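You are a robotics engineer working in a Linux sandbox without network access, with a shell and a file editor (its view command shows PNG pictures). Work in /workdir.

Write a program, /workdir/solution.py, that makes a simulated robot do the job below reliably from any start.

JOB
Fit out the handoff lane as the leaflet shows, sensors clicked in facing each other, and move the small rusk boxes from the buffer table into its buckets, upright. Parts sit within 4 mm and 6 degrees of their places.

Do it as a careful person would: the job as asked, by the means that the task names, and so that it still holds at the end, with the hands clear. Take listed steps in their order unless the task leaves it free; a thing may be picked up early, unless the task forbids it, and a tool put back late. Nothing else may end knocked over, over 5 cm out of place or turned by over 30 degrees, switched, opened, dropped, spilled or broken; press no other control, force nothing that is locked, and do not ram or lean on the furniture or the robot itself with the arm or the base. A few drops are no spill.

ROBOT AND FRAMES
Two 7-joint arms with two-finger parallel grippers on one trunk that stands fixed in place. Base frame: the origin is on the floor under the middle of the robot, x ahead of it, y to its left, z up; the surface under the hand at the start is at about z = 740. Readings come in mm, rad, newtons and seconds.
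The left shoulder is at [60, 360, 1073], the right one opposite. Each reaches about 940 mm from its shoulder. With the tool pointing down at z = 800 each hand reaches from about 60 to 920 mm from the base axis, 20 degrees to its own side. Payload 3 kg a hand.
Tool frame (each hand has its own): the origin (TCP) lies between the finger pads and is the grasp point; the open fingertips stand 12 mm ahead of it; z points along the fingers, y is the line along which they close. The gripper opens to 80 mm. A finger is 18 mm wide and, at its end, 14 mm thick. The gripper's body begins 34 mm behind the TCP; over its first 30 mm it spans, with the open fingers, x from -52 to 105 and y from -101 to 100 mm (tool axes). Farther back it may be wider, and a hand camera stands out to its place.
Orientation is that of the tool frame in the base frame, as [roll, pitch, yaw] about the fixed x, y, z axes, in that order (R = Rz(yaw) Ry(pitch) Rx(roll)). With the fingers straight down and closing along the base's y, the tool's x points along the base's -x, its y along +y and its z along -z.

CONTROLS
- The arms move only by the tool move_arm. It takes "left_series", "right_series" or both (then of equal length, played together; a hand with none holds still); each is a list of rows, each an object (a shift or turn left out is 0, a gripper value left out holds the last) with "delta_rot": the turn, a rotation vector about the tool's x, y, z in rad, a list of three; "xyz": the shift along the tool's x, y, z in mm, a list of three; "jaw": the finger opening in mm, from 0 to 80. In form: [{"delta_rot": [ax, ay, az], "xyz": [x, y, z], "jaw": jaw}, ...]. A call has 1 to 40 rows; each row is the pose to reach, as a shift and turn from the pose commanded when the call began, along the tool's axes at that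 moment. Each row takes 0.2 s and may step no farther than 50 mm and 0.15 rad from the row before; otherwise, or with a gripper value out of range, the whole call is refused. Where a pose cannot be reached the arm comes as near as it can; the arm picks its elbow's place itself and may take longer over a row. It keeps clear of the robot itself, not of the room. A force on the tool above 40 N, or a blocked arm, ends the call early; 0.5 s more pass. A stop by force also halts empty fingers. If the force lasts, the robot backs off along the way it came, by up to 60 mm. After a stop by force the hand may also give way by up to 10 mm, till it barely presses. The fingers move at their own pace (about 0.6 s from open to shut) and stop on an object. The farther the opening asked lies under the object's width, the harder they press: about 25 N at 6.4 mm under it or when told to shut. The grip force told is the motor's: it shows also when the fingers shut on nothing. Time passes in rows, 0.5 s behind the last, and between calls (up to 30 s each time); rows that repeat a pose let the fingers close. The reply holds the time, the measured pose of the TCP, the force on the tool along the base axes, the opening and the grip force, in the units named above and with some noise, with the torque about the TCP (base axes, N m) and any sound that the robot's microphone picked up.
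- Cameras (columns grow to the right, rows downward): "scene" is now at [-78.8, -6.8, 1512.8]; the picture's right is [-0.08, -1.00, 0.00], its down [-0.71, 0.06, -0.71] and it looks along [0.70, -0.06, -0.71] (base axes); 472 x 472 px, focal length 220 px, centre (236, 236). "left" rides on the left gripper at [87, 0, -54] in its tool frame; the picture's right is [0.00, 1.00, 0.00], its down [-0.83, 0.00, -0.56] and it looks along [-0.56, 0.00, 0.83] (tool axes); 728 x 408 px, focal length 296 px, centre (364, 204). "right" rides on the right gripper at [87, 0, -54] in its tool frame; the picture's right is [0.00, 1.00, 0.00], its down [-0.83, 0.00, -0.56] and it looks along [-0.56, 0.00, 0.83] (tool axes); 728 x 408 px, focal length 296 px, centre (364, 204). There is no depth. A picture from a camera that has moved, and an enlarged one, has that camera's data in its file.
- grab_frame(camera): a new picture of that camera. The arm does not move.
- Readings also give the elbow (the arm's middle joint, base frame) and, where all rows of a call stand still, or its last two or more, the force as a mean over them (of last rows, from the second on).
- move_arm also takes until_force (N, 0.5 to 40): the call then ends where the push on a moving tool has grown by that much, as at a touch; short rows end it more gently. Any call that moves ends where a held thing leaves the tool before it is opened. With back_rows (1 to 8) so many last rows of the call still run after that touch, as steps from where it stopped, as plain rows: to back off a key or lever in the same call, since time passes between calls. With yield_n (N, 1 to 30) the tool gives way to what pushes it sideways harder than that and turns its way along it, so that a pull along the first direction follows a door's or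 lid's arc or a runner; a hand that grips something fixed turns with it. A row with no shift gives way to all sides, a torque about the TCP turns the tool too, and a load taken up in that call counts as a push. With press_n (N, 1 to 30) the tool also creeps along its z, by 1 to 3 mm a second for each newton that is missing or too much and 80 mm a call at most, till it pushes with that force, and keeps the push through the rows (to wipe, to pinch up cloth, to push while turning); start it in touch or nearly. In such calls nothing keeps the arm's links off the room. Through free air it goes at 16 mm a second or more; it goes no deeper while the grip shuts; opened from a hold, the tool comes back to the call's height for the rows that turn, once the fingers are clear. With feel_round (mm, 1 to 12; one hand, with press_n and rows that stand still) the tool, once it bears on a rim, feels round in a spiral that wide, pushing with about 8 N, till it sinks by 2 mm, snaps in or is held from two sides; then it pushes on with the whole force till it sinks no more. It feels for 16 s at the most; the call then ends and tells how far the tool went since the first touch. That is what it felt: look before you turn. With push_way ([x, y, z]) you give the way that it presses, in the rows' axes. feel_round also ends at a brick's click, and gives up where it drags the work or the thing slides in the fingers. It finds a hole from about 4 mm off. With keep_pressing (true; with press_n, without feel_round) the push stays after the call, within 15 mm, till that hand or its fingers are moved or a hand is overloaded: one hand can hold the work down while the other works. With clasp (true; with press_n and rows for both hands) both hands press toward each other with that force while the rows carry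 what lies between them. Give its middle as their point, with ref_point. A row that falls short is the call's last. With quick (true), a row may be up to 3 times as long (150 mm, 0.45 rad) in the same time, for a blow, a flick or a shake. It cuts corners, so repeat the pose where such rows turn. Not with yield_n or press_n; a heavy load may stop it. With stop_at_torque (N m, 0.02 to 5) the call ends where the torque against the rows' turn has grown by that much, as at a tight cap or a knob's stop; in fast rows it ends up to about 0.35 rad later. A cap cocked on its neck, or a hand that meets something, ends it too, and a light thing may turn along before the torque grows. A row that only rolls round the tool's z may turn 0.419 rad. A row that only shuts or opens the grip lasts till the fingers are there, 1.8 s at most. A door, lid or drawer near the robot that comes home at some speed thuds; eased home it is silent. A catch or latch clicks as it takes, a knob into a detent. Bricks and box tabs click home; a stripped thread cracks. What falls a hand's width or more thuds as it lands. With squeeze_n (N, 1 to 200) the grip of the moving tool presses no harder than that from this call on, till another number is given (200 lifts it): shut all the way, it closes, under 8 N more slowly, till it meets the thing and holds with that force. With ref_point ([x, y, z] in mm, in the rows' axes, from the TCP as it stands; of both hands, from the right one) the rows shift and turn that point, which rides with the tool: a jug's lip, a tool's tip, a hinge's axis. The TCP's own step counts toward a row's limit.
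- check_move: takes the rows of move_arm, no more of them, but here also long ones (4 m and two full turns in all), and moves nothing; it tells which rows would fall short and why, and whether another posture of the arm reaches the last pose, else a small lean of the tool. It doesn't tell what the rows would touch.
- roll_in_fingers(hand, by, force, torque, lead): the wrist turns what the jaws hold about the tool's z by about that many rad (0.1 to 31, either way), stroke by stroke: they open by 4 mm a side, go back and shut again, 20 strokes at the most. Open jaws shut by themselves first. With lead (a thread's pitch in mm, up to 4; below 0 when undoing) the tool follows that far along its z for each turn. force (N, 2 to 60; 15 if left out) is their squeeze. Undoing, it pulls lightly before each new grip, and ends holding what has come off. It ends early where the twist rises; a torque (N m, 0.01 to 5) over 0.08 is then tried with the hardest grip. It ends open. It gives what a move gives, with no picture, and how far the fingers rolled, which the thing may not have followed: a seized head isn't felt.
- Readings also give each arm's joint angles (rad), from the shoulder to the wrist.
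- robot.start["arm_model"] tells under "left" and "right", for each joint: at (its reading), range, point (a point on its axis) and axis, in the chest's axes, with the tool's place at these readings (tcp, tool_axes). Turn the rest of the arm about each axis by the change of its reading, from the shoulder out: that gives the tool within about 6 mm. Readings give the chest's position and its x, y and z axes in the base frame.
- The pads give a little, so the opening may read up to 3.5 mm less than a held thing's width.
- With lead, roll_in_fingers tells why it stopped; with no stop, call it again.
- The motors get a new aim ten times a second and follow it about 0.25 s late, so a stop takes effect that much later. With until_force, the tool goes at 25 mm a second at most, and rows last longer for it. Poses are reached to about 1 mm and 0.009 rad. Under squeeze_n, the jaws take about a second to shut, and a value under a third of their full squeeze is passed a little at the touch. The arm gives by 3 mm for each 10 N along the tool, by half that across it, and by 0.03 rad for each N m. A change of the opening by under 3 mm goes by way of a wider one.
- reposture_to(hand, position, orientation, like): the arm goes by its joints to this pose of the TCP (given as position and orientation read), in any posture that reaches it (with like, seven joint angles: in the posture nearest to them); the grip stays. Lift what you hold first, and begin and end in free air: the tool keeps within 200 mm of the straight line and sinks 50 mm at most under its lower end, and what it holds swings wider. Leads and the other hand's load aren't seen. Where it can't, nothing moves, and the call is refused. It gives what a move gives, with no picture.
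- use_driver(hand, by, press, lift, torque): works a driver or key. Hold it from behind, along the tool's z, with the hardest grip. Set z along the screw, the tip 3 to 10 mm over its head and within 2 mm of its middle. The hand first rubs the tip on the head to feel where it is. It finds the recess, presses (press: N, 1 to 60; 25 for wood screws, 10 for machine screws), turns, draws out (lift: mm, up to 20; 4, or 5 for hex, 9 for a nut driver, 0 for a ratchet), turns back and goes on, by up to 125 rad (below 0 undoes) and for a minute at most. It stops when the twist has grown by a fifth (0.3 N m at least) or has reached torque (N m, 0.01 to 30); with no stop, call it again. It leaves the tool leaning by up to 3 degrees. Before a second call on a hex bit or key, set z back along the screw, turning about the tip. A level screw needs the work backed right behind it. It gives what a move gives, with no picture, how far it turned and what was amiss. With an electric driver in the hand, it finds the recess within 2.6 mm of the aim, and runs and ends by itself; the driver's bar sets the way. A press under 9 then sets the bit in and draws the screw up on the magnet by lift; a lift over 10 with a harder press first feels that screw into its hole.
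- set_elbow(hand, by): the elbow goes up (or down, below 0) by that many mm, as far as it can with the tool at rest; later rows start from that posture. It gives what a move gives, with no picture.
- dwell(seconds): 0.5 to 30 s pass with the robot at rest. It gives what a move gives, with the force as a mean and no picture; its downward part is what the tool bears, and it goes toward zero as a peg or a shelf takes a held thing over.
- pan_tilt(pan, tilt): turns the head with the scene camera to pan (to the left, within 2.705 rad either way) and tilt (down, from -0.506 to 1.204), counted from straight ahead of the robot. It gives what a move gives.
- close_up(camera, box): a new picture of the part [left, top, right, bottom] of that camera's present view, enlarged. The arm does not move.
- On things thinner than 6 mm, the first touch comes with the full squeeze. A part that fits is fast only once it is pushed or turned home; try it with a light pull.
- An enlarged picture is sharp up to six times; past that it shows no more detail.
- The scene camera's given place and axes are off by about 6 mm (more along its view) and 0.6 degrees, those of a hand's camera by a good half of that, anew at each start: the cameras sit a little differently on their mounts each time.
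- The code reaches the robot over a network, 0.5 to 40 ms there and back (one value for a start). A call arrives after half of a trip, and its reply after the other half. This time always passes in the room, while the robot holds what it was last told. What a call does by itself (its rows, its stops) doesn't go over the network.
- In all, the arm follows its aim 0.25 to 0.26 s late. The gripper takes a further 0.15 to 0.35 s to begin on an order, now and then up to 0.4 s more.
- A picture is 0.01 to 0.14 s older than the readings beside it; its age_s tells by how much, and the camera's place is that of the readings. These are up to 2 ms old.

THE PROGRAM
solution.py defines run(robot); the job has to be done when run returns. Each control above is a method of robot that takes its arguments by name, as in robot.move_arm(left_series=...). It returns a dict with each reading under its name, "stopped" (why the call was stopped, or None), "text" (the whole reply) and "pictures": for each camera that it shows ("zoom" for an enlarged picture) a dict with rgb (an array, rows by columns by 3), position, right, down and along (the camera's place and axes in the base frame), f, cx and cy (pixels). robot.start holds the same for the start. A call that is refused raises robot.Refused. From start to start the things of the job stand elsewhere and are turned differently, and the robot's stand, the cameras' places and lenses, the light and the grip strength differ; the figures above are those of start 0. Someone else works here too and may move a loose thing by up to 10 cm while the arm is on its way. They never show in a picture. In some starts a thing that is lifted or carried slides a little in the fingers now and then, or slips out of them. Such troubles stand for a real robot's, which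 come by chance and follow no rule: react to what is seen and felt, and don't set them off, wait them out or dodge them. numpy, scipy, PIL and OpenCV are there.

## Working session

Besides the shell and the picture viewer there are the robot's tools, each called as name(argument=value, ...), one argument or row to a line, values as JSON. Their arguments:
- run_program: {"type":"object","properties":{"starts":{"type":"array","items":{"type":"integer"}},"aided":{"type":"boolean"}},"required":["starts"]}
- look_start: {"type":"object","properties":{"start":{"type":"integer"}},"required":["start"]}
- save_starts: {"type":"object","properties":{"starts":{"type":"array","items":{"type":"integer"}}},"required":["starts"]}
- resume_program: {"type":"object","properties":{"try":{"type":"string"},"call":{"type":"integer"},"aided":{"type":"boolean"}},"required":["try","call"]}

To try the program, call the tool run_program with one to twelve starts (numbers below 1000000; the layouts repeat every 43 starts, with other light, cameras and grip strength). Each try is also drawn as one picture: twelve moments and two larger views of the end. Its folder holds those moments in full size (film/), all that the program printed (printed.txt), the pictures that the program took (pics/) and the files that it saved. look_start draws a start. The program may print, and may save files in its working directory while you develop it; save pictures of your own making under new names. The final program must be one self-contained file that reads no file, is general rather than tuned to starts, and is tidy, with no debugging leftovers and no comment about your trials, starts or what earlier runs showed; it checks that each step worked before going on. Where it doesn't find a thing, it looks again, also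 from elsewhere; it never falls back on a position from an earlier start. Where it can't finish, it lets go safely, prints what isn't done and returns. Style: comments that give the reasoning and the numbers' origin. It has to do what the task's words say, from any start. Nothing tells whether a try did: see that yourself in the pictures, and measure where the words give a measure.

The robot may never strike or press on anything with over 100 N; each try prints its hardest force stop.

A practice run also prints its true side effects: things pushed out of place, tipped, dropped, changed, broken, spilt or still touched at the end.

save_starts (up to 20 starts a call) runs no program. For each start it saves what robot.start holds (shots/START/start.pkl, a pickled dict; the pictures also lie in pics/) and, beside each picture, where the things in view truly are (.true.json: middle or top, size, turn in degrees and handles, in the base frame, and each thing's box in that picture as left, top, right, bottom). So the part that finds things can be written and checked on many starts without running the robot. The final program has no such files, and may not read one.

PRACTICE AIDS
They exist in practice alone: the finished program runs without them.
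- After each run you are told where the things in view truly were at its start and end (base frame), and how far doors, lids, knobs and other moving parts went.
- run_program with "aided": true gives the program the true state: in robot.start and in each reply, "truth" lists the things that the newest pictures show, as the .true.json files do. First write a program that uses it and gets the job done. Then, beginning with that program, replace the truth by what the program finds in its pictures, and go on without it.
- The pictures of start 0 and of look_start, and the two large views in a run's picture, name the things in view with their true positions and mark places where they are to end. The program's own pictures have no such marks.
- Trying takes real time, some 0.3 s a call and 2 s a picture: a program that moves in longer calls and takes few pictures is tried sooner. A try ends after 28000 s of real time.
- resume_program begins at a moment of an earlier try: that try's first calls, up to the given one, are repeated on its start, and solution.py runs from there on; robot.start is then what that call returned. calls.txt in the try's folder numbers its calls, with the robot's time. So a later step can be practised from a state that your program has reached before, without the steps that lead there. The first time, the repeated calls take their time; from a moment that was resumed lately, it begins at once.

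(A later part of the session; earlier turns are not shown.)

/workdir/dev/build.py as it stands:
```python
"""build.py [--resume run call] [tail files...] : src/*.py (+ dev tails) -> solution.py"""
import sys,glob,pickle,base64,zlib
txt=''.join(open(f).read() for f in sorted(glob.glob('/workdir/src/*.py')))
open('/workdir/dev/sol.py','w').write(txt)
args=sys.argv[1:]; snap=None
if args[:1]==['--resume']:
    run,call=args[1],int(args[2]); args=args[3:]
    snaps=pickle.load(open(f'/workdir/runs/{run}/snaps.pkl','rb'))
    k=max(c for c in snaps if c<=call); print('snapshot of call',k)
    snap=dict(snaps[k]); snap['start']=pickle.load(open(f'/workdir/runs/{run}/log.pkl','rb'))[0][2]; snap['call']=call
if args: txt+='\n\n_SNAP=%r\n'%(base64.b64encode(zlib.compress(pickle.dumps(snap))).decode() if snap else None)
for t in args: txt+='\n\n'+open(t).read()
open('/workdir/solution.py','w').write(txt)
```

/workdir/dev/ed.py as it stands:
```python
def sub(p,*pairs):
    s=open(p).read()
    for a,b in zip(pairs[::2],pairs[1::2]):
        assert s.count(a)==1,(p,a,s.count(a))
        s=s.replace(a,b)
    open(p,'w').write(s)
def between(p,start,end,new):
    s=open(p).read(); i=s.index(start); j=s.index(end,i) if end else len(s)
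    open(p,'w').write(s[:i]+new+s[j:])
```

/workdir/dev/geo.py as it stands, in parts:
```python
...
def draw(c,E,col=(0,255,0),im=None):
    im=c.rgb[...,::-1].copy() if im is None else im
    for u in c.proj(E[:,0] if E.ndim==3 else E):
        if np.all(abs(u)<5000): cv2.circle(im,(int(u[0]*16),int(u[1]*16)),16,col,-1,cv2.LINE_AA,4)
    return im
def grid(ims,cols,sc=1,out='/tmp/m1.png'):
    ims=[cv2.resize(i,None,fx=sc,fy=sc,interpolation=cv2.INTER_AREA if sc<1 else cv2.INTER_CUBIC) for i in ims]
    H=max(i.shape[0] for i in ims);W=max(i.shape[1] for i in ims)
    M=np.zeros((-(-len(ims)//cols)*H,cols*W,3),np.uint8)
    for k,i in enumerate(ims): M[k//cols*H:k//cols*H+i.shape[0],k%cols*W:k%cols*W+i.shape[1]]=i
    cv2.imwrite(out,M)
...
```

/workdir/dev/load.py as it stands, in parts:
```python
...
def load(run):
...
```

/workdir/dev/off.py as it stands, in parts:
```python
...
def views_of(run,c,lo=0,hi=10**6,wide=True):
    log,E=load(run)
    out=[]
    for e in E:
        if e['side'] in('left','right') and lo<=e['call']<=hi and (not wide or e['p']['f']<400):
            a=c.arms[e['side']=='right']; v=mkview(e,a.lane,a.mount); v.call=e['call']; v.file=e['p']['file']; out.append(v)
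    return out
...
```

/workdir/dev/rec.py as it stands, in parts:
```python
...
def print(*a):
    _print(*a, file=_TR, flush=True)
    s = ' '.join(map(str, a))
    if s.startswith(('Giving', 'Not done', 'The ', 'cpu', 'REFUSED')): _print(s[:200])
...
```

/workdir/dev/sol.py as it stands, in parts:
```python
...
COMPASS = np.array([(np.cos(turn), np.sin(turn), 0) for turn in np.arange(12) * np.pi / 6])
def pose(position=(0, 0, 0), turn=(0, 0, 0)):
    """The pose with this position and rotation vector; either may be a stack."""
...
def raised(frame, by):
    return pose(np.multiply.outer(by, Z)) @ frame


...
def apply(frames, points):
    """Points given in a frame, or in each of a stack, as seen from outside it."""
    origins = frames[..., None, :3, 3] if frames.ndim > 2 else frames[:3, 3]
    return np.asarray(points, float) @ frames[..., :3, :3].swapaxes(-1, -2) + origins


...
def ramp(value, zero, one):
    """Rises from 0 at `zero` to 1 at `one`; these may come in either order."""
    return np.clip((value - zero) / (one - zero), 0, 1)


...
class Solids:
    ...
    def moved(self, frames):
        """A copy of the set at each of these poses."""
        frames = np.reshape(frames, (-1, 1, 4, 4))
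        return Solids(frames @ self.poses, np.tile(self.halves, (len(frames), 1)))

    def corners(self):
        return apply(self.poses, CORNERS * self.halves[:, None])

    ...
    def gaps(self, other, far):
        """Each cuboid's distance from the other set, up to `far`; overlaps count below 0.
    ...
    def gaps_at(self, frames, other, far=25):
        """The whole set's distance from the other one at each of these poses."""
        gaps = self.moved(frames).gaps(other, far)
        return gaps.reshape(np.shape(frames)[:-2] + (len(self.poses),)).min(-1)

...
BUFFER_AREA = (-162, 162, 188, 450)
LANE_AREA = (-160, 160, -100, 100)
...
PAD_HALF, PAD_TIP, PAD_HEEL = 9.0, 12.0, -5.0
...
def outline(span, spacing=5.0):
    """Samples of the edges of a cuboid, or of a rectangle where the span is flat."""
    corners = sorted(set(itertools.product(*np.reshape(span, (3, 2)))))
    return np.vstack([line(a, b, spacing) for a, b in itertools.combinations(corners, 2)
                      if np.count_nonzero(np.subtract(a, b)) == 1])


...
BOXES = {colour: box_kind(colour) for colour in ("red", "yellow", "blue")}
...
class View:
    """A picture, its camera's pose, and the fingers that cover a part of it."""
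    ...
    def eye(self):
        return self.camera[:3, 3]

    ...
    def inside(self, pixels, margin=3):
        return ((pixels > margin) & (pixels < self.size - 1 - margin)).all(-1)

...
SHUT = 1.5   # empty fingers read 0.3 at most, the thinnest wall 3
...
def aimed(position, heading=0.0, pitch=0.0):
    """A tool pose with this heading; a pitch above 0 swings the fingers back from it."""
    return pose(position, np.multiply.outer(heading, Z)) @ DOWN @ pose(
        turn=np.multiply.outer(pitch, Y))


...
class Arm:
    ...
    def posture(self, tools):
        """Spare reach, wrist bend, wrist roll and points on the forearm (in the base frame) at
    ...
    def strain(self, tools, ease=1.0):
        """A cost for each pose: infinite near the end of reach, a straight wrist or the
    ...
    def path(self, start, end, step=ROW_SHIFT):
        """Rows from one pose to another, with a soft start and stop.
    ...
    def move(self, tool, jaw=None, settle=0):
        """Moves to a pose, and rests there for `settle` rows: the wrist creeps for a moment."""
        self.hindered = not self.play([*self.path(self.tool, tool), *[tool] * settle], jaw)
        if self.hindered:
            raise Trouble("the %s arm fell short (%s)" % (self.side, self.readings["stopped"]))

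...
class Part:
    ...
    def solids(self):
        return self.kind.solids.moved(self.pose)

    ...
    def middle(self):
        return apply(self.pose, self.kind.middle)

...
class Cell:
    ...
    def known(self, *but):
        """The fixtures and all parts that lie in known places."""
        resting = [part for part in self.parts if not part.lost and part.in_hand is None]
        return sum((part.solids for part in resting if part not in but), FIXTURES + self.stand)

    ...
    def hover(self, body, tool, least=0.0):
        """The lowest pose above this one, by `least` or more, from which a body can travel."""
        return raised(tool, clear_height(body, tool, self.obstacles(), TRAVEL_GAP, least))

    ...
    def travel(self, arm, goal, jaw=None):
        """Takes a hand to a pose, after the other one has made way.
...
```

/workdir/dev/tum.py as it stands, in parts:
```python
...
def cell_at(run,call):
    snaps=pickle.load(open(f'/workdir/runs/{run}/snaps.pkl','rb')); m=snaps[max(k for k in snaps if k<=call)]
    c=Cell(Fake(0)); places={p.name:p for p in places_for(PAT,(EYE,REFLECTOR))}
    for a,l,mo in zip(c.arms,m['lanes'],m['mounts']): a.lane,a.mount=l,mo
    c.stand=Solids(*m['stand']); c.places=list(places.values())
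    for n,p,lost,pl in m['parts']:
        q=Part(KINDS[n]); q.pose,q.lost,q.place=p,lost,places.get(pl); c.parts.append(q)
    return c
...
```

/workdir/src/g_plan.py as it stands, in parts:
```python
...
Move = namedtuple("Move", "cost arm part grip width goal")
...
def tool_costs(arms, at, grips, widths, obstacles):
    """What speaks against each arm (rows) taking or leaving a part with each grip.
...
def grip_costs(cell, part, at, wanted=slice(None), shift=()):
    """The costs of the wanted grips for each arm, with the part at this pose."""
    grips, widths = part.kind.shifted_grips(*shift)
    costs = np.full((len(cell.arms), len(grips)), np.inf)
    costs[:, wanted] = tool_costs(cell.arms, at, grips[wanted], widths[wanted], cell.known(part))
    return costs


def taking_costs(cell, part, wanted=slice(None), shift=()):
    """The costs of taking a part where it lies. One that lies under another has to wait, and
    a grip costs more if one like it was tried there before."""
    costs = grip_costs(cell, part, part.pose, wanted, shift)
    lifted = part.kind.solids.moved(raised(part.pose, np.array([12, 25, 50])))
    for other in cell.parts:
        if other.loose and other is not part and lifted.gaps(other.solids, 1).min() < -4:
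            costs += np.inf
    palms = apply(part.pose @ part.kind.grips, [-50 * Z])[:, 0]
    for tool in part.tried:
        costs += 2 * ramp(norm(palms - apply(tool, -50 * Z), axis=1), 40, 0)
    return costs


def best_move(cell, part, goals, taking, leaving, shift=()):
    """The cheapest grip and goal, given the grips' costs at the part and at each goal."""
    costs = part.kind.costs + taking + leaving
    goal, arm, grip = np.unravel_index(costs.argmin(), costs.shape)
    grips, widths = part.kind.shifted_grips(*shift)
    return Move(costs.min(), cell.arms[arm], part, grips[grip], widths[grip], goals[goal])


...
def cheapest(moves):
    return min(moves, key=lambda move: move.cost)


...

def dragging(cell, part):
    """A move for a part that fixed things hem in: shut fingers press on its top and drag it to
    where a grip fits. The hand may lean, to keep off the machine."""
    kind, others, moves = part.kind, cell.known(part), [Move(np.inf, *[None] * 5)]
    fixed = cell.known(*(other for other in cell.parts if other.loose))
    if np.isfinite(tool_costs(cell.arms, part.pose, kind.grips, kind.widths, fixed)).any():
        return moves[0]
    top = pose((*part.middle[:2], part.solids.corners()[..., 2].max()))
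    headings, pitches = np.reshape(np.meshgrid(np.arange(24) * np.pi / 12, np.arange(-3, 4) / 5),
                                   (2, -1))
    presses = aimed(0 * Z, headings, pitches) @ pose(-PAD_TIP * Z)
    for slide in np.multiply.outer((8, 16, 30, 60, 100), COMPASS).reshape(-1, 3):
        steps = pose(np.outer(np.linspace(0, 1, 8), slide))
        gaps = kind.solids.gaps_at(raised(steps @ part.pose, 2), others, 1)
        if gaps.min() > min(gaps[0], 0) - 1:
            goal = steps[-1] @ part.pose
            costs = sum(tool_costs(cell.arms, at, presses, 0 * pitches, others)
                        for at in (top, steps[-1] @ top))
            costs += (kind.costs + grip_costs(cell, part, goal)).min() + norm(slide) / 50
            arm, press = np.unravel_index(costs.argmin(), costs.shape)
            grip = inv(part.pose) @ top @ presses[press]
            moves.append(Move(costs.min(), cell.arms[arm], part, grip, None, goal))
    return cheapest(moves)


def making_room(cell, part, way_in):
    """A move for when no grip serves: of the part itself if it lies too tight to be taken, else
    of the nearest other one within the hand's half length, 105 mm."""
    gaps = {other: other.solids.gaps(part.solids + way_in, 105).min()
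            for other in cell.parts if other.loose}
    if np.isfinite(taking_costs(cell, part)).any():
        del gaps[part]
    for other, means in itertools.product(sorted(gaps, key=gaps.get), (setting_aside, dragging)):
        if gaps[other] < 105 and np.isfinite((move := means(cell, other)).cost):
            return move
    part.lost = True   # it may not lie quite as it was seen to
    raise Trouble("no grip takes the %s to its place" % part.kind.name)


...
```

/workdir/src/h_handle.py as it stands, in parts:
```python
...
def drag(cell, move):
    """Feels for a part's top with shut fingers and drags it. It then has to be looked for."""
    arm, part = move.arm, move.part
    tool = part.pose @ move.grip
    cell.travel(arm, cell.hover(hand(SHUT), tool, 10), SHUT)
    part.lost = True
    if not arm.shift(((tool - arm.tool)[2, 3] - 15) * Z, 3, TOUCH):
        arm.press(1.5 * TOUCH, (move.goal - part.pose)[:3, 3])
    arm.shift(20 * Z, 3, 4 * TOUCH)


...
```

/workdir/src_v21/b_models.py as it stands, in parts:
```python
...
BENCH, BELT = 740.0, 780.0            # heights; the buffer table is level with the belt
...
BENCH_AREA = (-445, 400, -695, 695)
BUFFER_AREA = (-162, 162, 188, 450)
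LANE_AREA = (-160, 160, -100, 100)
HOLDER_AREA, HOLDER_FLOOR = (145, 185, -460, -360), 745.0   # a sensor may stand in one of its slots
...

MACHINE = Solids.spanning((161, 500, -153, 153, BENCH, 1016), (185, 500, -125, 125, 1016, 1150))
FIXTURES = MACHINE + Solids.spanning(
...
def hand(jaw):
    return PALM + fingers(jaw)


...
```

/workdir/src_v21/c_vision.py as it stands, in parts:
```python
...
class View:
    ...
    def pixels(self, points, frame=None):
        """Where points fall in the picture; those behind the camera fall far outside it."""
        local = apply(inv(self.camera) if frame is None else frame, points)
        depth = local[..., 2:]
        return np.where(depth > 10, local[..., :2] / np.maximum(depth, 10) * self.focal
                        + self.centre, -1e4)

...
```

View /tmp/m1.png

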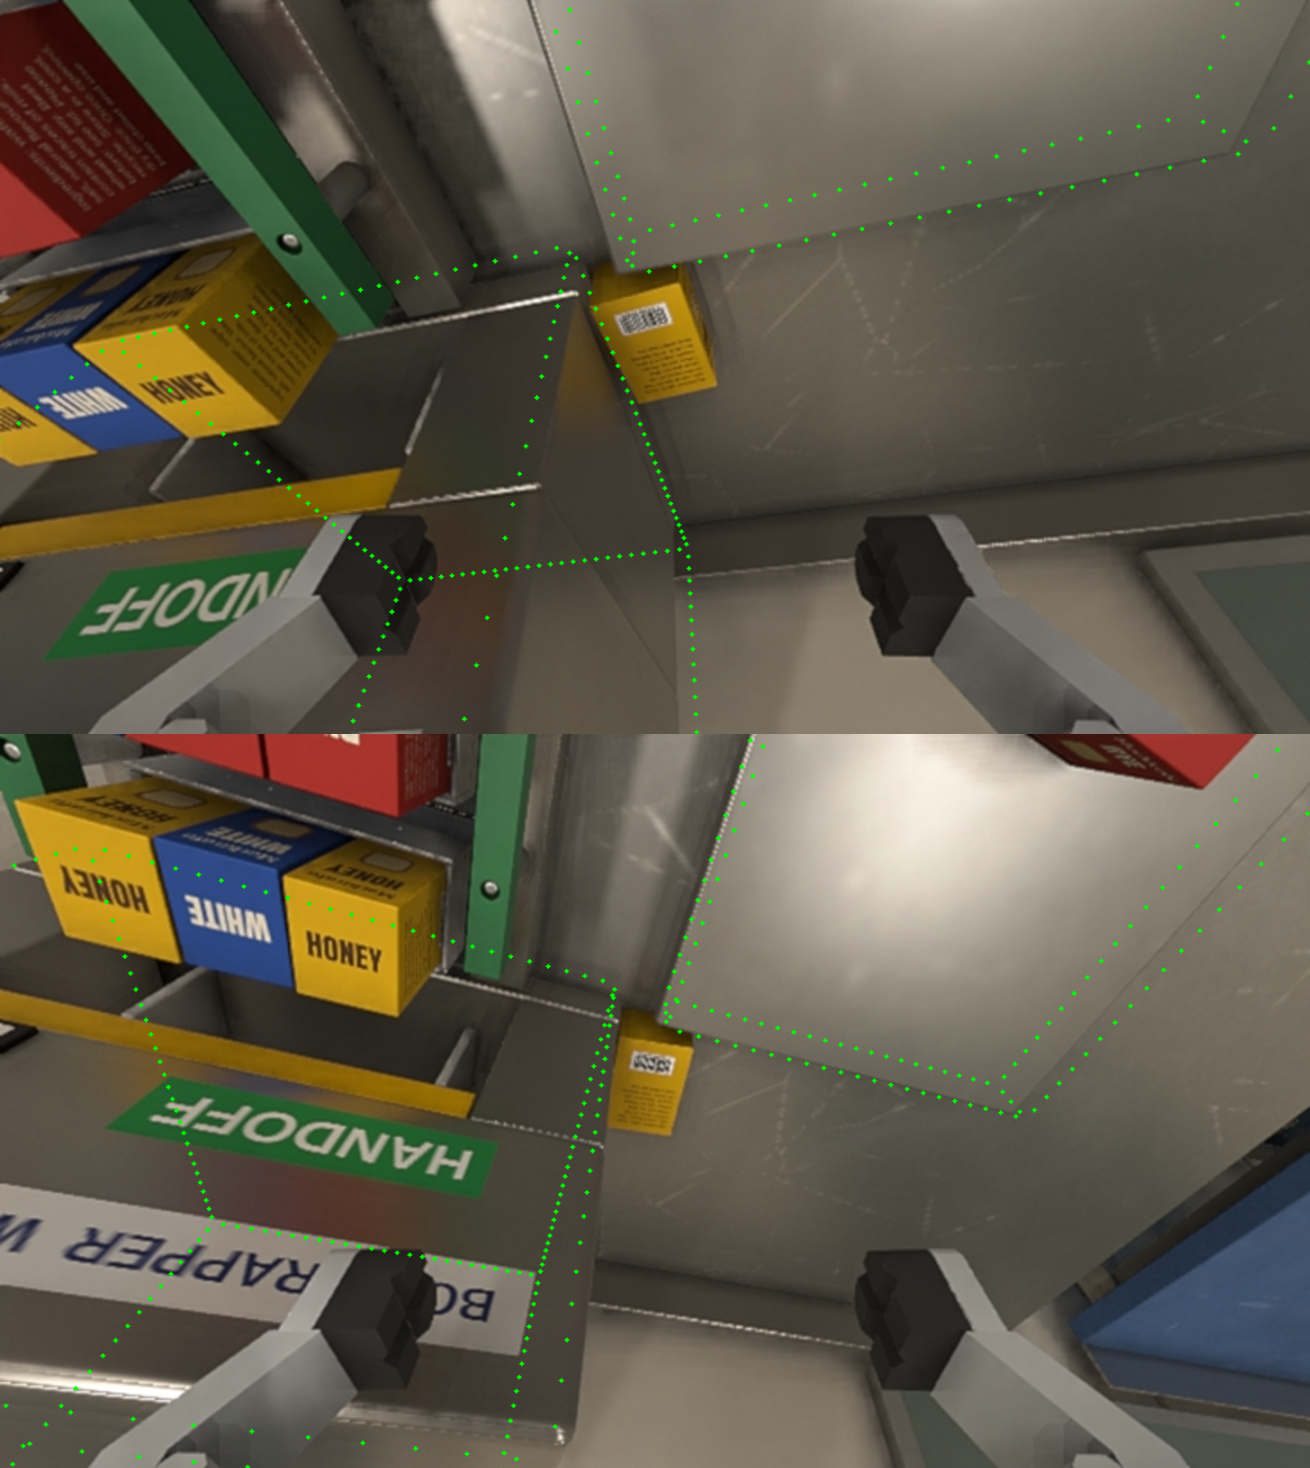

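```bash
cd /workdir/dev && grep -n "class View" -A45 ../src/c_vision.py | head -80; cat > t14.py <<'E'
from t6 import *
run='031_start474'; c=cell_at(run,10**6)
V=views_of(run,c,525,533)
from scipy.optimize import least_squares
def tri(obs): 
    r=least_squares(lambda p:np.concatenate([V[k].pixels(p[None])[0]-(np.array(u)/1.8-0.22) for k,u in obs]),[170,160,800.]); return r.x,abs(r.fun).max()
print('seam',tri([(0,(540,486)),(3,(602,411))])); print('base',tri([(0,(577,293)),(3,(617,286))]))
print('buf',tri([(0,(615,272)),(3,(660,286))]),tri([(0,(1230,152)),(3,(1018,379))]))
E
python t14.py
```

```text
11:class View:
12-    """A picture, its camera's pose, and the fingers that cover a part of it."""
13-
14-    def __init__(self, picture, camera, cover=NOTHING, gains=1.0):
15-        self.rgb = np.asarray(picture["rgb"] * gains, np.float32)
16-        self.focal = picture["f"]
17-        self.centre = np.array([picture["cx"], picture["cy"]]) - 0.5   # as a pixel's index
18-        self.size = np.array(self.rgb.shape[1::-1])
19-        self.camera, self.cover = camera, cover
20-        self.layers = {}
21-
22-    @property
23-    def eye(self):
24-        return self.camera[:3, 3]
25-
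26-    def pixels(self, points, frame=None):
27-        """Where points fall in the picture; those behind the camera fall far outside it."""
28-        local = apply(inv(self.camera) if frame is None else frame, points)
29-        depth = local[..., 2:]
30-        return np.where(depth > 10, local[..., :2] / np.maximum(depth, 10) * self.focal
31-                        + self.centre, -1e4)
32-
33-    def inside(self, pixels, margin=3):
34-        return ((pixels > margin) & (pixels < self.size - 1 - margin)).all(-1)
35-
36-    def shows(self, points, others=NOTHING):
37-        """Which points are in the picture and hidden neither by the fingers nor by `others`."""
38-        return (self.inside(self.pixels(points)) & ~self.cover.hide(self.eye, points, 1.0)
39-                & ~others.hide(self.eye, points, -0.4))
40-
41-    def tones(self, blur):
42-        """The picture blurred by about so many pixels, and lifted so that the grain in dark
43-        places does not pass for contrast."""
44-        blur = 0.6 * 1.5 ** round(np.log(max(blur / 0.6, 1)) / np.log(1.5))
45-        if blur not in self.layers:
46-            self.layers[blur] = cv2.GaussianBlur(self.rgb, (0, 0), blur) + 25
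47-        return self.layers[blur]
48-
49-    def colour(self, name):
50-        """How much each pixel has this colour, from 0 to 1."""
51-        if name not in self.layers:
52-            smooth = cv2.GaussianBlur(self.rgb, (0, 0), 0.8) + 2
53-            hue, saturation, value = cv2.split(cv2.cvtColor(smooth, cv2.COLOR_RGB2HSV))
54-            if name in HUES:
55-                middle, width, least = HUES[name]
56-                off = abs((hue - middle + 180) % 360 - 180)
seam (array([167.45, 157.91, 890.91]), np.float64(0.7473863316091638))
base (array([167.72, 158.17, 776.83]), np.float64(0.7426619994820953))
buf (array([155.29, 182.08, 785.51]), np.float64(0.303626514732116)) (array([146.31, 415.87, 803.41]), np.float64(0.43204737137776306))
```

```bash
cd /workdir/dev && cat > t15.py <<'E'
from t6 import *
def ortho(v,xr,yr,z,k=2):
    xs=np.arange(xr[1],xr[0],-1/k); ys=np.arange(yr[1],yr[0],-1/k)
    P=np.stack(np.broadcast_arrays(xs[:,None],ys[None,:],z),-1).astype(float)
    px=v.pixels(P.reshape(-1,3)).reshape(len(xs),len(ys),2).astype(np.float32)
    im=cv2.remap(np.clip(v.rgb[...,::-1]*1.3,0,255).astype(np.uint8),px[...,0],px[...,1],cv2.INTER_CUBIC)
    return im
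def rect(im,a,xr,yr,k=2,col=(0,255,0)):
    for p in outline((*a,0,0),10)[:,0]: cv2.circle(im,(int((yr[1]-p[1])*k),int((xr[1]-p[0])*k)),1,col,-1)
if __name__=='__main__':
  ims=[]
  for run in ('031_start474','031_start312','031_start480'):
    c=cell_at(run,10**6); V=views_of(run,c,60,100)
    V=[v for v in V if v.eye[1]>150][:3]
    for v in V[1:3]:
        xr,yr=(-190,190),(60,480); im=ortho(v,xr,yr,780,1.5); rect(im,BUFFER_AREA,xr,yr,1.5); rect(im,LANE_AREA,xr,yr,1.5); ims.append(im)
  grid(ims,3,0.85)
E
python t15.py
```

```text
(no output)
```

View /tmp/m1.png

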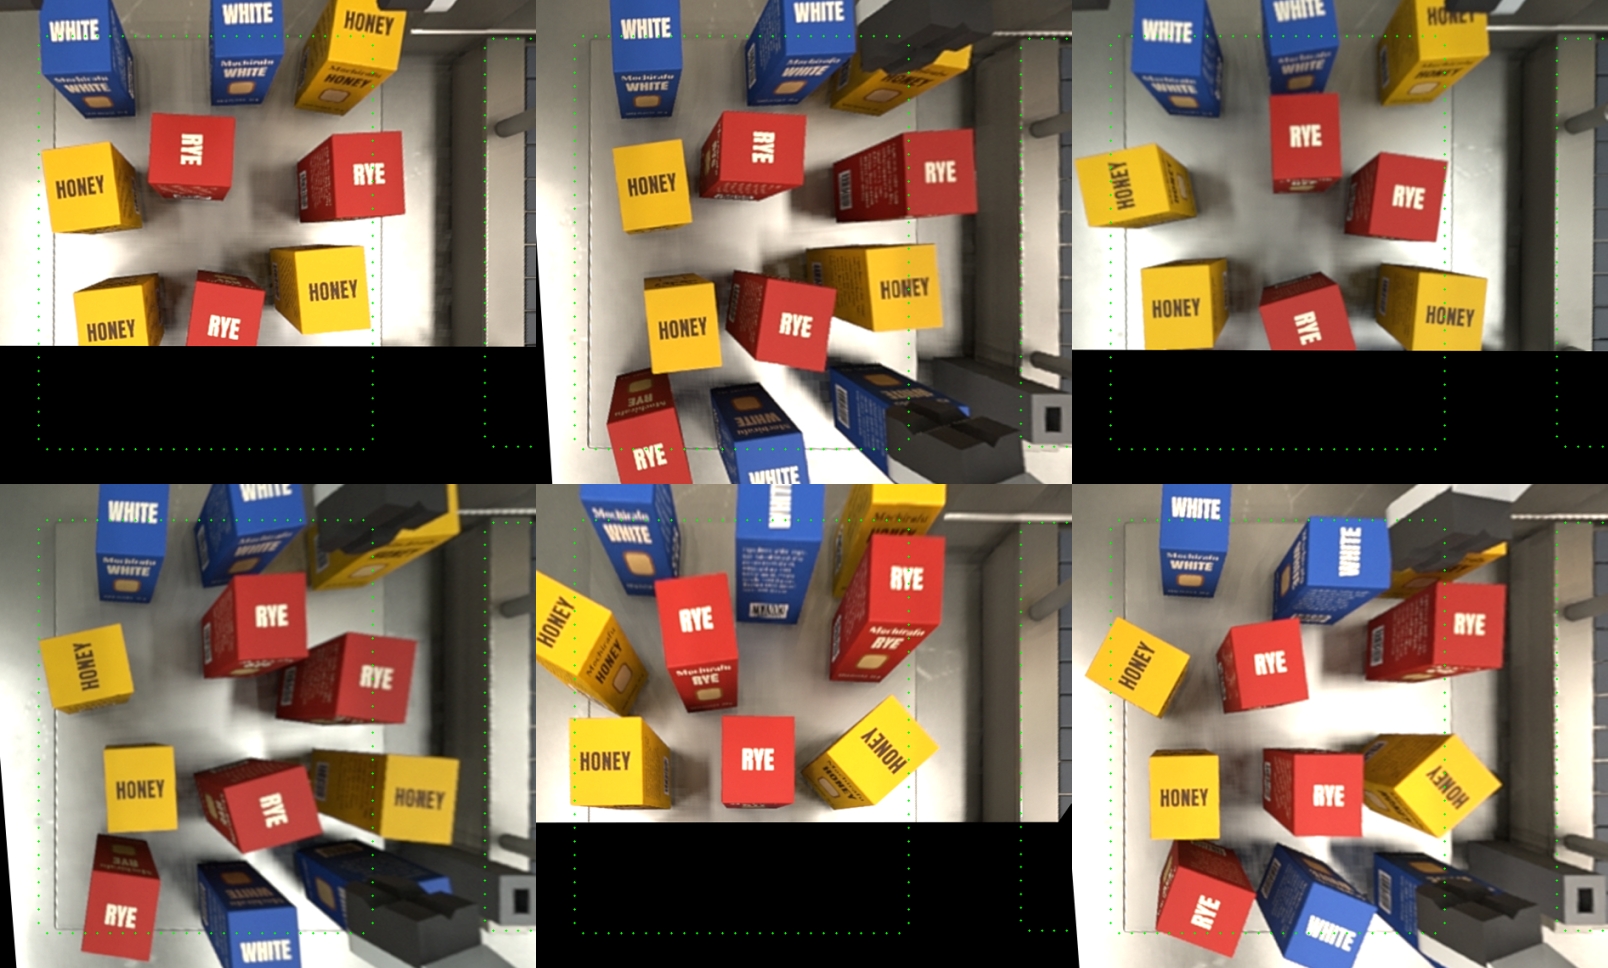

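```bash
cd /workdir && python - <<'E'
import sys; sys.path.insert(0,'dev')
from ed import *
sub('src/b_models.py','BUFFER_AREA = (-162, 162, 188, 450)','BUFFER_AREA = (-161, 161, 182, 438)','(161, 500, -153, 153, BENCH, 1016)','(161, 500, -162, 162, BENCH, 1016)')
E
python dev/build.py; cd dev; cat > t16.py <<'E'
from t6 import *
run='031_start312'; c=cell_at(run,10**6)
V=views_of(run,c,0,100)
ed=np.vstack([outline((161,500,-162,162,BENCH,1016),12),outline((185,500,-125,125,1016,1150),12),outline((*HOLDER_AREA,BENCH,757),5),outline((*BENCH_AREA,BENCH,BENCH),20),outline((*LANE_AREA,BENCH,BELT),20)])[:,0]
sc=[(v.inside(v.pixels(np.array([[161,-162,1016.],[185,-125,1100],[161,-162,800]]))).sum(),-k) for k,v in enumerate(V)]
best=[-k for s,k in sorted(sc)[::-1][:3]]; print(sorted(sc)[::-1][:5])
ims=[draw(V[k],ed[apply(inv(V[k].camera),ed)[:,2]>20],k=2,r=2)[::-1,::-1] for k in best]
log,E=load(run); e=[e for e in E if e['side']=='scene'][0]; p=e['p']; p['rgb']=cv2.imread(p['file'])[...,::-1].copy()
cam=pose(p['position']); cam[:3,:3]=np.transpose([p[a] for a in('right','down','along')]); v=View(p,inv(c.left.lane)@cam)
im=draw(v,ed,k=5,r=2); ims.append(im[500:500+816,452:452+1456])
grid([np.ascontiguousarray(i) for i in ims],2,0.6)
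E
python t16.py
```

```text
[(np.int64(1), 0), (np.int64(1), -1), (np.int64(1), -3), (np.int64(1), -7), (np.int64(1), -8)]
```

View /tmp/m1.png

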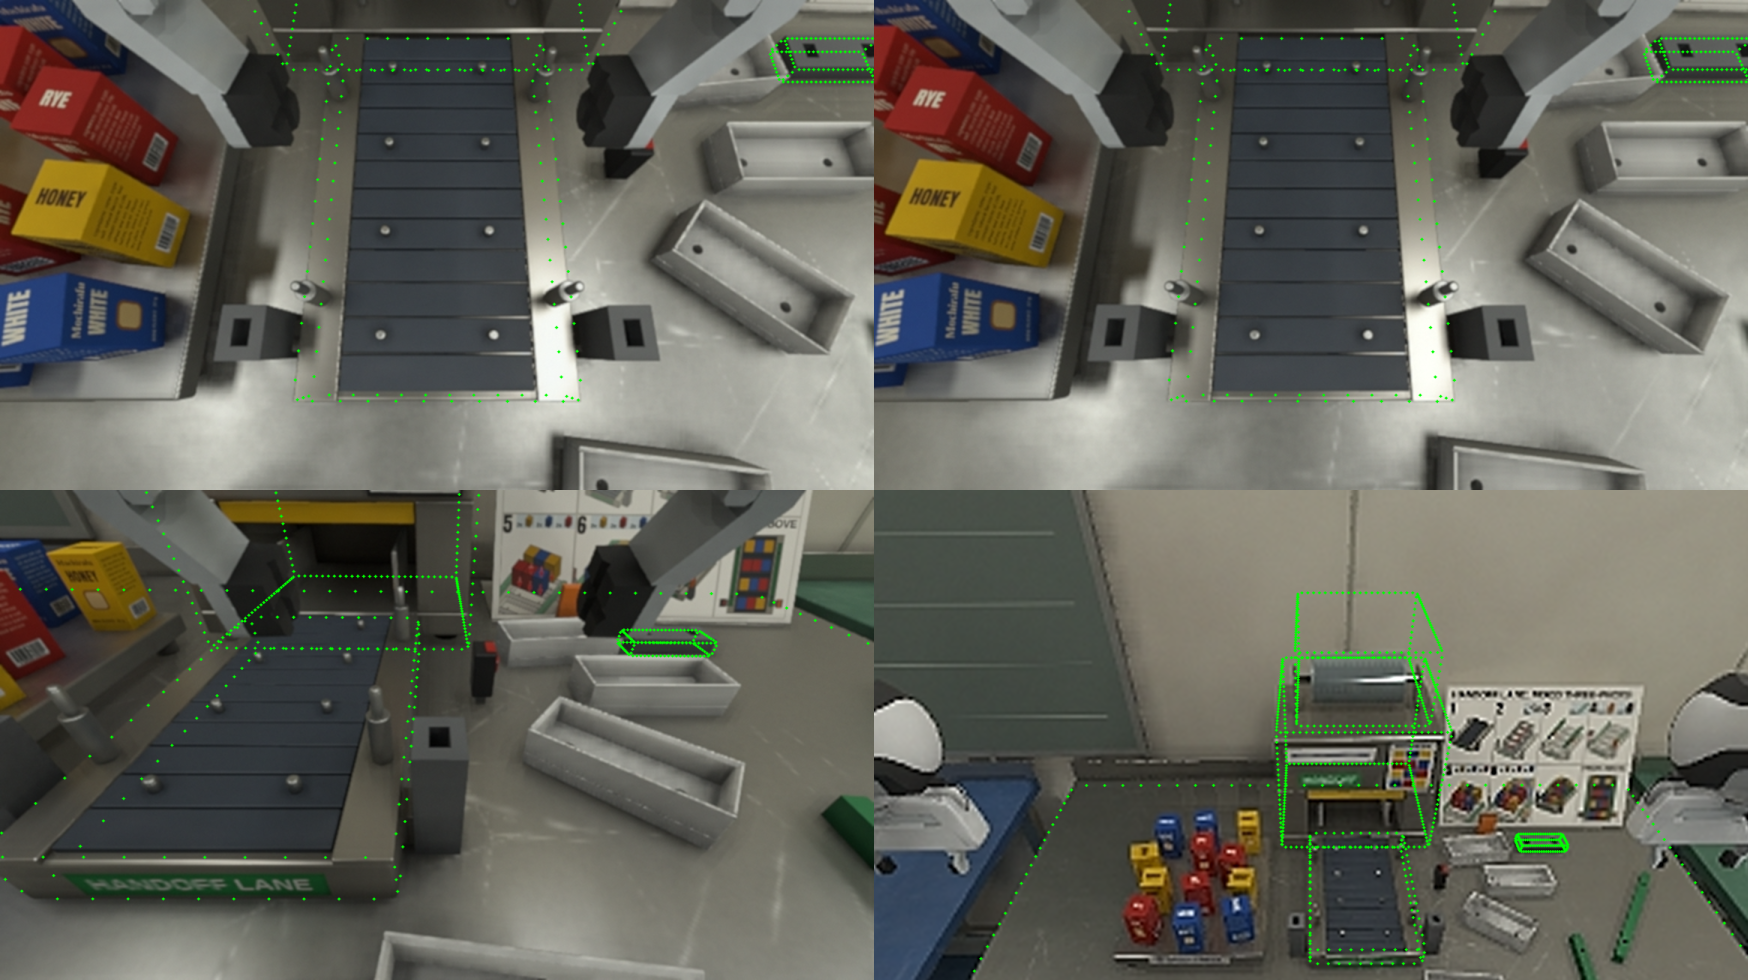

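```bash
cd /workdir && python - <<'E'
import sys; sys.path.insert(0,'dev')
from ed import *
sub('src/b_models.py','(161, 500, -162, 162, BENCH, 1016)','(161, 500, -165, 165, BENCH, 1016)',
'MACHINE = Solids','# The machine is taken 5 mm ample, as the hands pass along it at full speed.\nMACHINE = Solids')
between('src/g_plan.py','def taking_costs(','def best_move(','''def repeat_costs(part, tools):
    """A tool pose costs more each time that one like it was tried at the part."""
    palms = apply(tools, [-50 * Z])[:, 0]
    return sum(2 * ramp(norm(palms - apply(tool, -50 * Z), axis=1), 40, 0) for tool in part.tried)


def taking_costs(cell, part, wanted=slice(None), shift=()):
    """The costs of taking a part where it lies. One that lies under another has to wait."""
    costs = grip_costs(cell, part, part.pose, wanted, shift)
    lifted = part.kind.solids.moved(raised(part.pose, np.array([12, 25, 50])))
    for other in cell.parts:
        if other.loose and other is not part and lifted.gaps(other.solids, 1).min() < -4:
            costs += np.inf
    return costs + repeat_costs(part, part.pose @ part.kind.grips)


''')
sub('src/g_plan.py','''                        for at in (top, steps[-1] @ top))
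''','''                        for at in (top, steps[-1] @ top)) + repeat_costs(part, top @ presses)
''')
sub('src/h_handle.py','''    tool = part.pose @ move.grip
    cell.travel(arm, cell.hover(hand(SHUT)''','''    tool = part.pose @ move.grip
    part.tried.append(tool)
    cell.travel(arm, cell.hover(hand(SHUT)''')
E
python dev/build.py --resume 031_start474 538 dev/rec.py dev/x4.py
```

```text
snapshot of call 538
```

resume_program(
  try="031_start474",
  call=538,
)

```text
start 474: the program ran to its end; ended at 1161 s after 111 calls; force stops 0; side effects: none; picture: runs/033_start474/film.png
truly, at the start (base frame, mm): lane bucket middle [570.0, -132.0, 756.0], turned -84.0 degrees; lane bucket middle [426.0, 1.0, 756.0], turned -82.0 degrees; lane bucket middle [726.0, -188.0, 756.0], turned -90.0 degrees; lane bucket middle [827.0, -151.0, 756.0], turned -81.0 degrees; guide rail middle [536.0, -252.0, 750.0], turned -96.0 degrees; guide rail middle [594.0, -403.0, 750.0], turned -91.0 degrees; small rusk box middle [797.0, 397.0, 817.0], turned -87.0 degrees; small rusk box middle [543.0, 492.0, 817.0], turned -76.0 degrees; small rusk box middle [616.0, 474.0, 817.0], turned -84.0 degrees; small rusk box middle [639.0, 347.0, 817.0], turned -85.0 degrees; small rusk box middle [787.0, 495.0, 817.0], turned -87.0 degrees; small rusk box middle [706.0, 327.0, 817.0], turned -87.0 degrees; small rusk box middle [618.0, 409.0, 817.0], turned -99.0 degrees; small rusk box middle [719.0, 428.0, 817.0], turned 177.0 degrees; small rusk box middle [531.0, 421.0, 817.0], turned -82.0 degrees; small rusk box middle [698.0, 491.0, 817.0], turned -82.0 degrees
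truly, at the end (base frame, mm): lane bucket middle [782.0, 100.0, 796.0], turned -90.0 degrees; lane bucket middle [548.0, 100.0, 796.0], turned -90.0 degrees; lane bucket middle [626.0, 100.0, 796.0], turned -90.0 degrees; lane bucket middle [704.0, 100.0, 796.0], turned -90.0 degrees; guide rail middle [665.0, 187.0, 824.0], turned 90.0 degrees; guide rail middle [665.0, 13.0, 824.0], turned -90.0 degrees; small rusk box middle [626.0, 100.0, 828.0], turned -90.0 degrees; small rusk box middle [625.0, 59.0, 828.0], turned -90.0 degrees; small rusk box middle [627.0, 142.0, 828.0], turned 90.0 degrees; small rusk box middle [783.0, 142.0, 828.0], turned 90.0 degrees; small rusk box middle [782.0, 101.0, 828.0], turned -90.0 degrees; small rusk box middle [705.0, 142.0, 828.0], turned -90.0 degrees; small rusk box middle [618.0, 409.0, 817.0], turned -99.0 degrees; small rusk box middle [705.0, 100.0, 828.0], turned 90.0 degrees; small rusk box middle [531.0, 421.0, 817.0], turned -82.0 degrees; small rusk box middle [783.0, 59.0, 828.0], turned -90.0 degrees
Not done: right box of row 4, left box of row 4, middle box of row 4
cpu 104 wall 281
```

```bash
cd /workdir && cut -c1-250 runs/033_start474/trace.txt | head -60
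```

```text
[538] prepared; lane [ 664.86   99.80] lost ['yellow box']
[538] ?? search 211 189 ['yellow box']
     [555] ELBOW raise_elbow left [ 0.57  0.52 -0.51  1.59  0.25  1.01  0.21] -> [ 0.39  0.48 -0.28  1.59  0.11  0.99  0.29] moved [-0.10  0.20 -0.10] 
     [561] examined yellow box  [ 211.00  188.00  759.00] [ 1.00  0.09  0.01]
    [561] ?? yellow box at [ 211.00  188.00  759.00] up [ 1.00  0.09  0.01]
Setback: no grip takes the yellow box to its place
[561] ?? search 211 188 ['yellow box']
     [572] fit      red box ev 0.71 [ 1.44 -0.28 -0.00] [ 0.26  0.26 -1.93]
     [578] examined yellow box  [ 211.00  189.00  759.00] [ 1.00  0.09  0.01]
    [578] ?? yellow box at [ 211.00  189.00  759.00] up [ 1.00  0.09  0.01]
Setback: no grip takes the yellow box to its place
[578] ?? search 211 189 ['yellow box']
     [594] examined yellow box  [ 211.00  189.00  759.00] [ 1.00  0.09  0.00]
    [594] ?? yellow box at [ 211.00  189.00  759.00] up [ 1.00  0.09  0.00]
Setback: no grip takes the yellow box to its place
[594] ?? search 211 189 ['yellow box']
     [616] examined yellow box  [ 211.00  189.00  759.00] [ 1.00  0.10 -0.01]
    [616] ?? yellow box at [ 211.00  189.00  759.00] up [ 1.00  0.10 -0.01]
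Setback: no grip takes the yellow box to its place
[616] ?? search 211 189 ['yellow box']
     [632] examined yellow box  [ 211.00  189.00  759.00] [ 1.00  0.10 -0.00]
    [632] ?? yellow box at [ 211.00  189.00  759.00] up [ 1.00  0.10 -0.00]
Setback: no grip takes the yellow box to its place
[632] ?? search 211 189 ['yellow box']
     [648] examined yellow box  [ 211.00  189.00  759.00] [ 1.00  0.10 -0.00]
    [648] ?? yellow box at [ 211.00  189.00  759.00] up [ 1.00  0.10 -0.00]
Setback: no grip takes the yellow box to its place
Not done: right box of row 4, left box of row 4, middle box of row 4
cpu 104 wall 281
```

```bash
cd /workdir/dev && cat > t17.py <<'E'
from t6 import *
c=cell_at('033_start474',10**6); p=[q for q in c.parts if q.kind is BOXES['yellow'] and not q.place][0]; p.lost=False
others=c.known(p); top=pose((*p.middle[:2],p.solids.corners()[...,2].max()))
h,pi=np.reshape(np.meshgrid(np.arange(24)*np.pi/12,np.arange(-5,6)/5),(2,-1))
presses=aimed(0*Z,h,pi)@pose(-PAD_TIP*Z); tools=top@presses
g=hand(6).gaps_at(tools,others,30); s=c.left.strain(tools)
for i in np.argsort(-g)[:25]: print('%.2f %.1f gap %.1f'%(h[i],pi[i],g[i]),s[i],[np.round(x,2) for x in c.left.posture(tools[i])[:3]])
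E
python t17.py
```

```text
4.71 -0.6 gap 11.8 inf [np.float64(-19.63), np.float64(1.31), np.float64(-1.81)]
4.45 -0.8 gap 11.6 inf [np.float64(-66.92), np.float64(1.56), np.float64(-2.07)]
4.71 -0.8 gap 11.6 inf [np.float64(-26.88), np.float64(1.38), np.float64(-1.9)]
1.57 1.0 gap 8.2 inf [np.float64(-36.79), np.float64(1.46), np.float64(1.16)]
1.31 1.0 gap 8.2 inf [np.float64(-84.2), np.float64(1.67), np.float64(1.04)]
1.83 1.0 gap 8.2 inf [np.float64(5.7), np.float64(1.17), np.float64(1.18)]
4.45 -0.6 gap 7.2 inf [np.float64(-50.88), np.float64(1.47), np.float64(-2.01)]
4.97 -0.6 gap 3.8 0.7991035111333155 [np.float64(8.56), np.float64(1.03), np.float64(-1.69)]
4.97 -0.8 gap 2.9 0.8036154669777689 [np.float64(8.66), np.float64(1.08), np.float64(-1.85)]
1.57 0.8 gap -0.8 inf [np.float64(-26.88), np.float64(1.38), np.float64(1.24)]
1.05 1.0 gap -2.7 inf [np.float64(-130.6), np.float64(1.85), np.float64(0.89)]
4.71 -0.4 gap -2.8 inf [np.float64(-15.32), np.float64(1.27), np.float64(-1.71)]
2.36 0.8 gap -2.9 0.4970469857175672 [np.float64(53.37), np.float64(0.53), np.float64(1.38)]
1.83 0.8 gap -3.4 0.776055037222577 [np.float64(8.66), np.float64(1.08), np.float64(1.3)]
1.31 0.8 gap -3.4 inf [np.float64(-66.92), np.float64(1.56), np.float64(1.07)]
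2.09 0.8 gap -4.1 0.06543574873887201 [np.float64(35.41), np.float64(0.78), np.float64(1.31)]
4.45 -0.4 gap -6.0 inf [np.float64(-36.72), np.float64(1.38), np.float64(-1.94)]
4.97 -0.4 gap -6.0 inf [np.float64(4.68), np.float64(1.06), np.float64(-1.51)]
5.24 -0.6 gap -6.1 0.07866586268166498 [np.float64(31.32), np.float64(0.76), np.float64(-1.57)]
5.24 -0.4 gap -7.3 0.3376346620078868 [np.float64(21.83), np.float64(0.83), np.float64(-1.31)]
5.50 -0.6 gap -8.6 0.4961150927010814 [np.float64(48.33), np.float64(0.53), np.float64(-1.4)]
2.09 1.0 gap -9.5 0.05457102039093327 [np.float64(36.07), np.float64(0.87), np.float64(1.09)]
1.05 0.8 gap -10.2 inf [np.float64(-106.06), np.float64(1.73), np.float64(0.9)]
4.19 -0.8 gap -10.2 inf [np.float64(-106.06), np.float64(1.73), np.float64(-2.24)]
4.71 -1.0 gap -10.5 inf [np.float64(-36.79), np.float64(1.46), np.float64(-1.98)]
```

```bash
cd /workdir && python - <<'E'
import sys; sys.path.insert(0,'dev')
from ed import *
between('src/g_plan.py','def dragging(','def making_room(','''def dragging(cell, part):
    """A move for a part that fixed things hem in: shut fingers press on its top and drag it to
    where a grip fits. To keep off the machine they may lean, and press beside the middle."""
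    kind, others, moves = part.kind, cell.known(part), [Move(np.inf, *[None] * 5)]
    fixed = cell.known(*(other for other in cell.parts if other.loose))
    if np.isfinite(tool_costs(cell.arms, part.pose, kind.grips, kind.widths, fixed)).any():
        return moves[0]
    top = pose((*part.middle[:2], part.solids.corners()[..., 2].max()))
    spots = np.vstack([0 * Z, 0.6 * kind.core.halves.min() * COMPASS[::2]])
    presses = aimed(spots[:, None, None], np.arange(24)[:, None] * np.pi / 12, np.arange(-3, 4) / 5)
    presses = presses.reshape(-1, 4, 4)
    own_costs = norm(presses[:, :3, 3], axis=1) / 10 + repeat_costs(part, top @ presses)
    presses, shut = presses @ pose(-PAD_TIP * Z), np.zeros(len(presses))
    starting = own_costs + tool_costs(cell.arms, top, presses, shut, others)
    for slide in np.multiply.outer((8, 16, 30, 60, 100), COMPASS).reshape(-1, 3):
        steps = pose(np.outer(np.linspace(0, 1, 8), slide))
        gaps = kind.solids.gaps_at(raised(steps @ part.pose, 2), others, 1)
        if gaps.min() > min(gaps[0], 0) - 1:
            goal = steps[-1] @ part.pose
            costs = starting + tool_costs(cell.arms, steps[-1] @ top, presses, shut, others)
            costs += (kind.costs + grip_costs(cell, part, goal)).min() + norm(slide) / 50
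            arm, press = np.unravel_index(costs.argmin(), costs.shape)
            grip = inv(part.pose) @ top @ presses[press]
            moves.append(Move(costs.min(), cell.arms[arm], part, grip, None, goal))
    return cheapest(moves)


''')
E
python dev/build.py --resume 031_start474 538 dev/rec.py dev/x4.py; cd dev;  timeout 500 python t10.py 031_start474 024_start180 021_start88 2>&1 | grep -E "drag|!!|Error"
```

```text
snapshot of call 538
    drag yellow box cost 6.8 [  0. 100.   0.] left [ 0.19 -0.34 -0.92] [ 0.87  0.5  -0.  ] 9s
    drag eye cost 6.7 [ -8.   -13.86   0.  ] right [ 0. -0. -1.] [-0.  1. -0.] 11s
    drag eye cost 8.1 [ 15.   -25.98   0.  ] left [ 0. -0. -1.] [-0.  1. -0.] 11s
```

resume_program(
  try="031_start474",
  call=538,
)

```text
start 474: the program ran to its end; ended at 1375 s after 221 calls; force stops 0; side effects: none; picture: runs/034_start474/film.png
truly, at the start (base frame, mm): lane bucket middle [570.0, -132.0, 756.0], turned -84.0 degrees; lane bucket middle [426.0, 1.0, 756.0], turned -82.0 degrees; lane bucket middle [726.0, -188.0, 756.0], turned -90.0 degrees; lane bucket middle [827.0, -151.0, 756.0], turned -81.0 degrees; guide rail middle [536.0, -252.0, 750.0], turned -96.0 degrees; guide rail middle [594.0, -403.0, 750.0], turned -91.0 degrees; small rusk box middle [797.0, 397.0, 817.0], turned -87.0 degrees; small rusk box middle [543.0, 492.0, 817.0], turned -76.0 degrees; small rusk box middle [616.0, 474.0, 817.0], turned -84.0 degrees; small rusk box middle [639.0, 347.0, 817.0], turned -85.0 degrees; small rusk box middle [787.0, 495.0, 817.0], turned -87.0 degrees; small rusk box middle [706.0, 327.0, 817.0], turned -87.0 degrees; small rusk box middle [618.0, 409.0, 817.0], turned -99.0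 degrees; small rusk box middle [719.0, 428.0, 817.0], turned 177.0 degrees; small rusk box middle [531.0, 421.0, 817.0], turned -82.0 degrees; small rusk box middle [698.0, 491.0, 817.0], turned -82.0 degrees
truly, at the end (base frame, mm): lane bucket middle [782.0, 100.0, 796.0], turned -90.0 degrees; lane bucket middle [548.0, 100.0, 796.0], turned -90.0 degrees; lane bucket middle [626.0, 100.0, 796.0], turned -90.0 degrees; lane bucket middle [704.0, 100.0, 796.0], turned -90.0 degrees; guide rail middle [665.0, 187.0, 824.0], turned 90.0 degrees; guide rail middle [665.0, 13.0, 824.0], turned -90.0 degrees; small rusk box middle [626.0, 100.0, 828.0], turned -90.0 degrees; small rusk box middle [625.0, 59.0, 828.0], turned -90.0 degrees; small rusk box middle [627.0, 142.0, 828.0], turned 90.0 degrees; small rusk box middle [783.0, 142.0, 828.0], turned 90.0 degrees; small rusk box middle [782.0, 101.0, 828.0], turned -90.0 degrees; small rusk box middle [705.0, 142.0, 828.0], turned -90.0 degrees; small rusk box middle [548.0, 100.0, 828.0], turned 90.0 degrees; small rusk box middle [705.0, 100.0, 828.0], turned 90.0 degrees; small rusk box middle [547.0, 142.0, 828.0], turned -90.0 degrees; small rusk box middle [783.0, 59.0, 828.0], turned -90.0 degrees
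The lane is fitted out and filled.
cpu 78 wall 479
```

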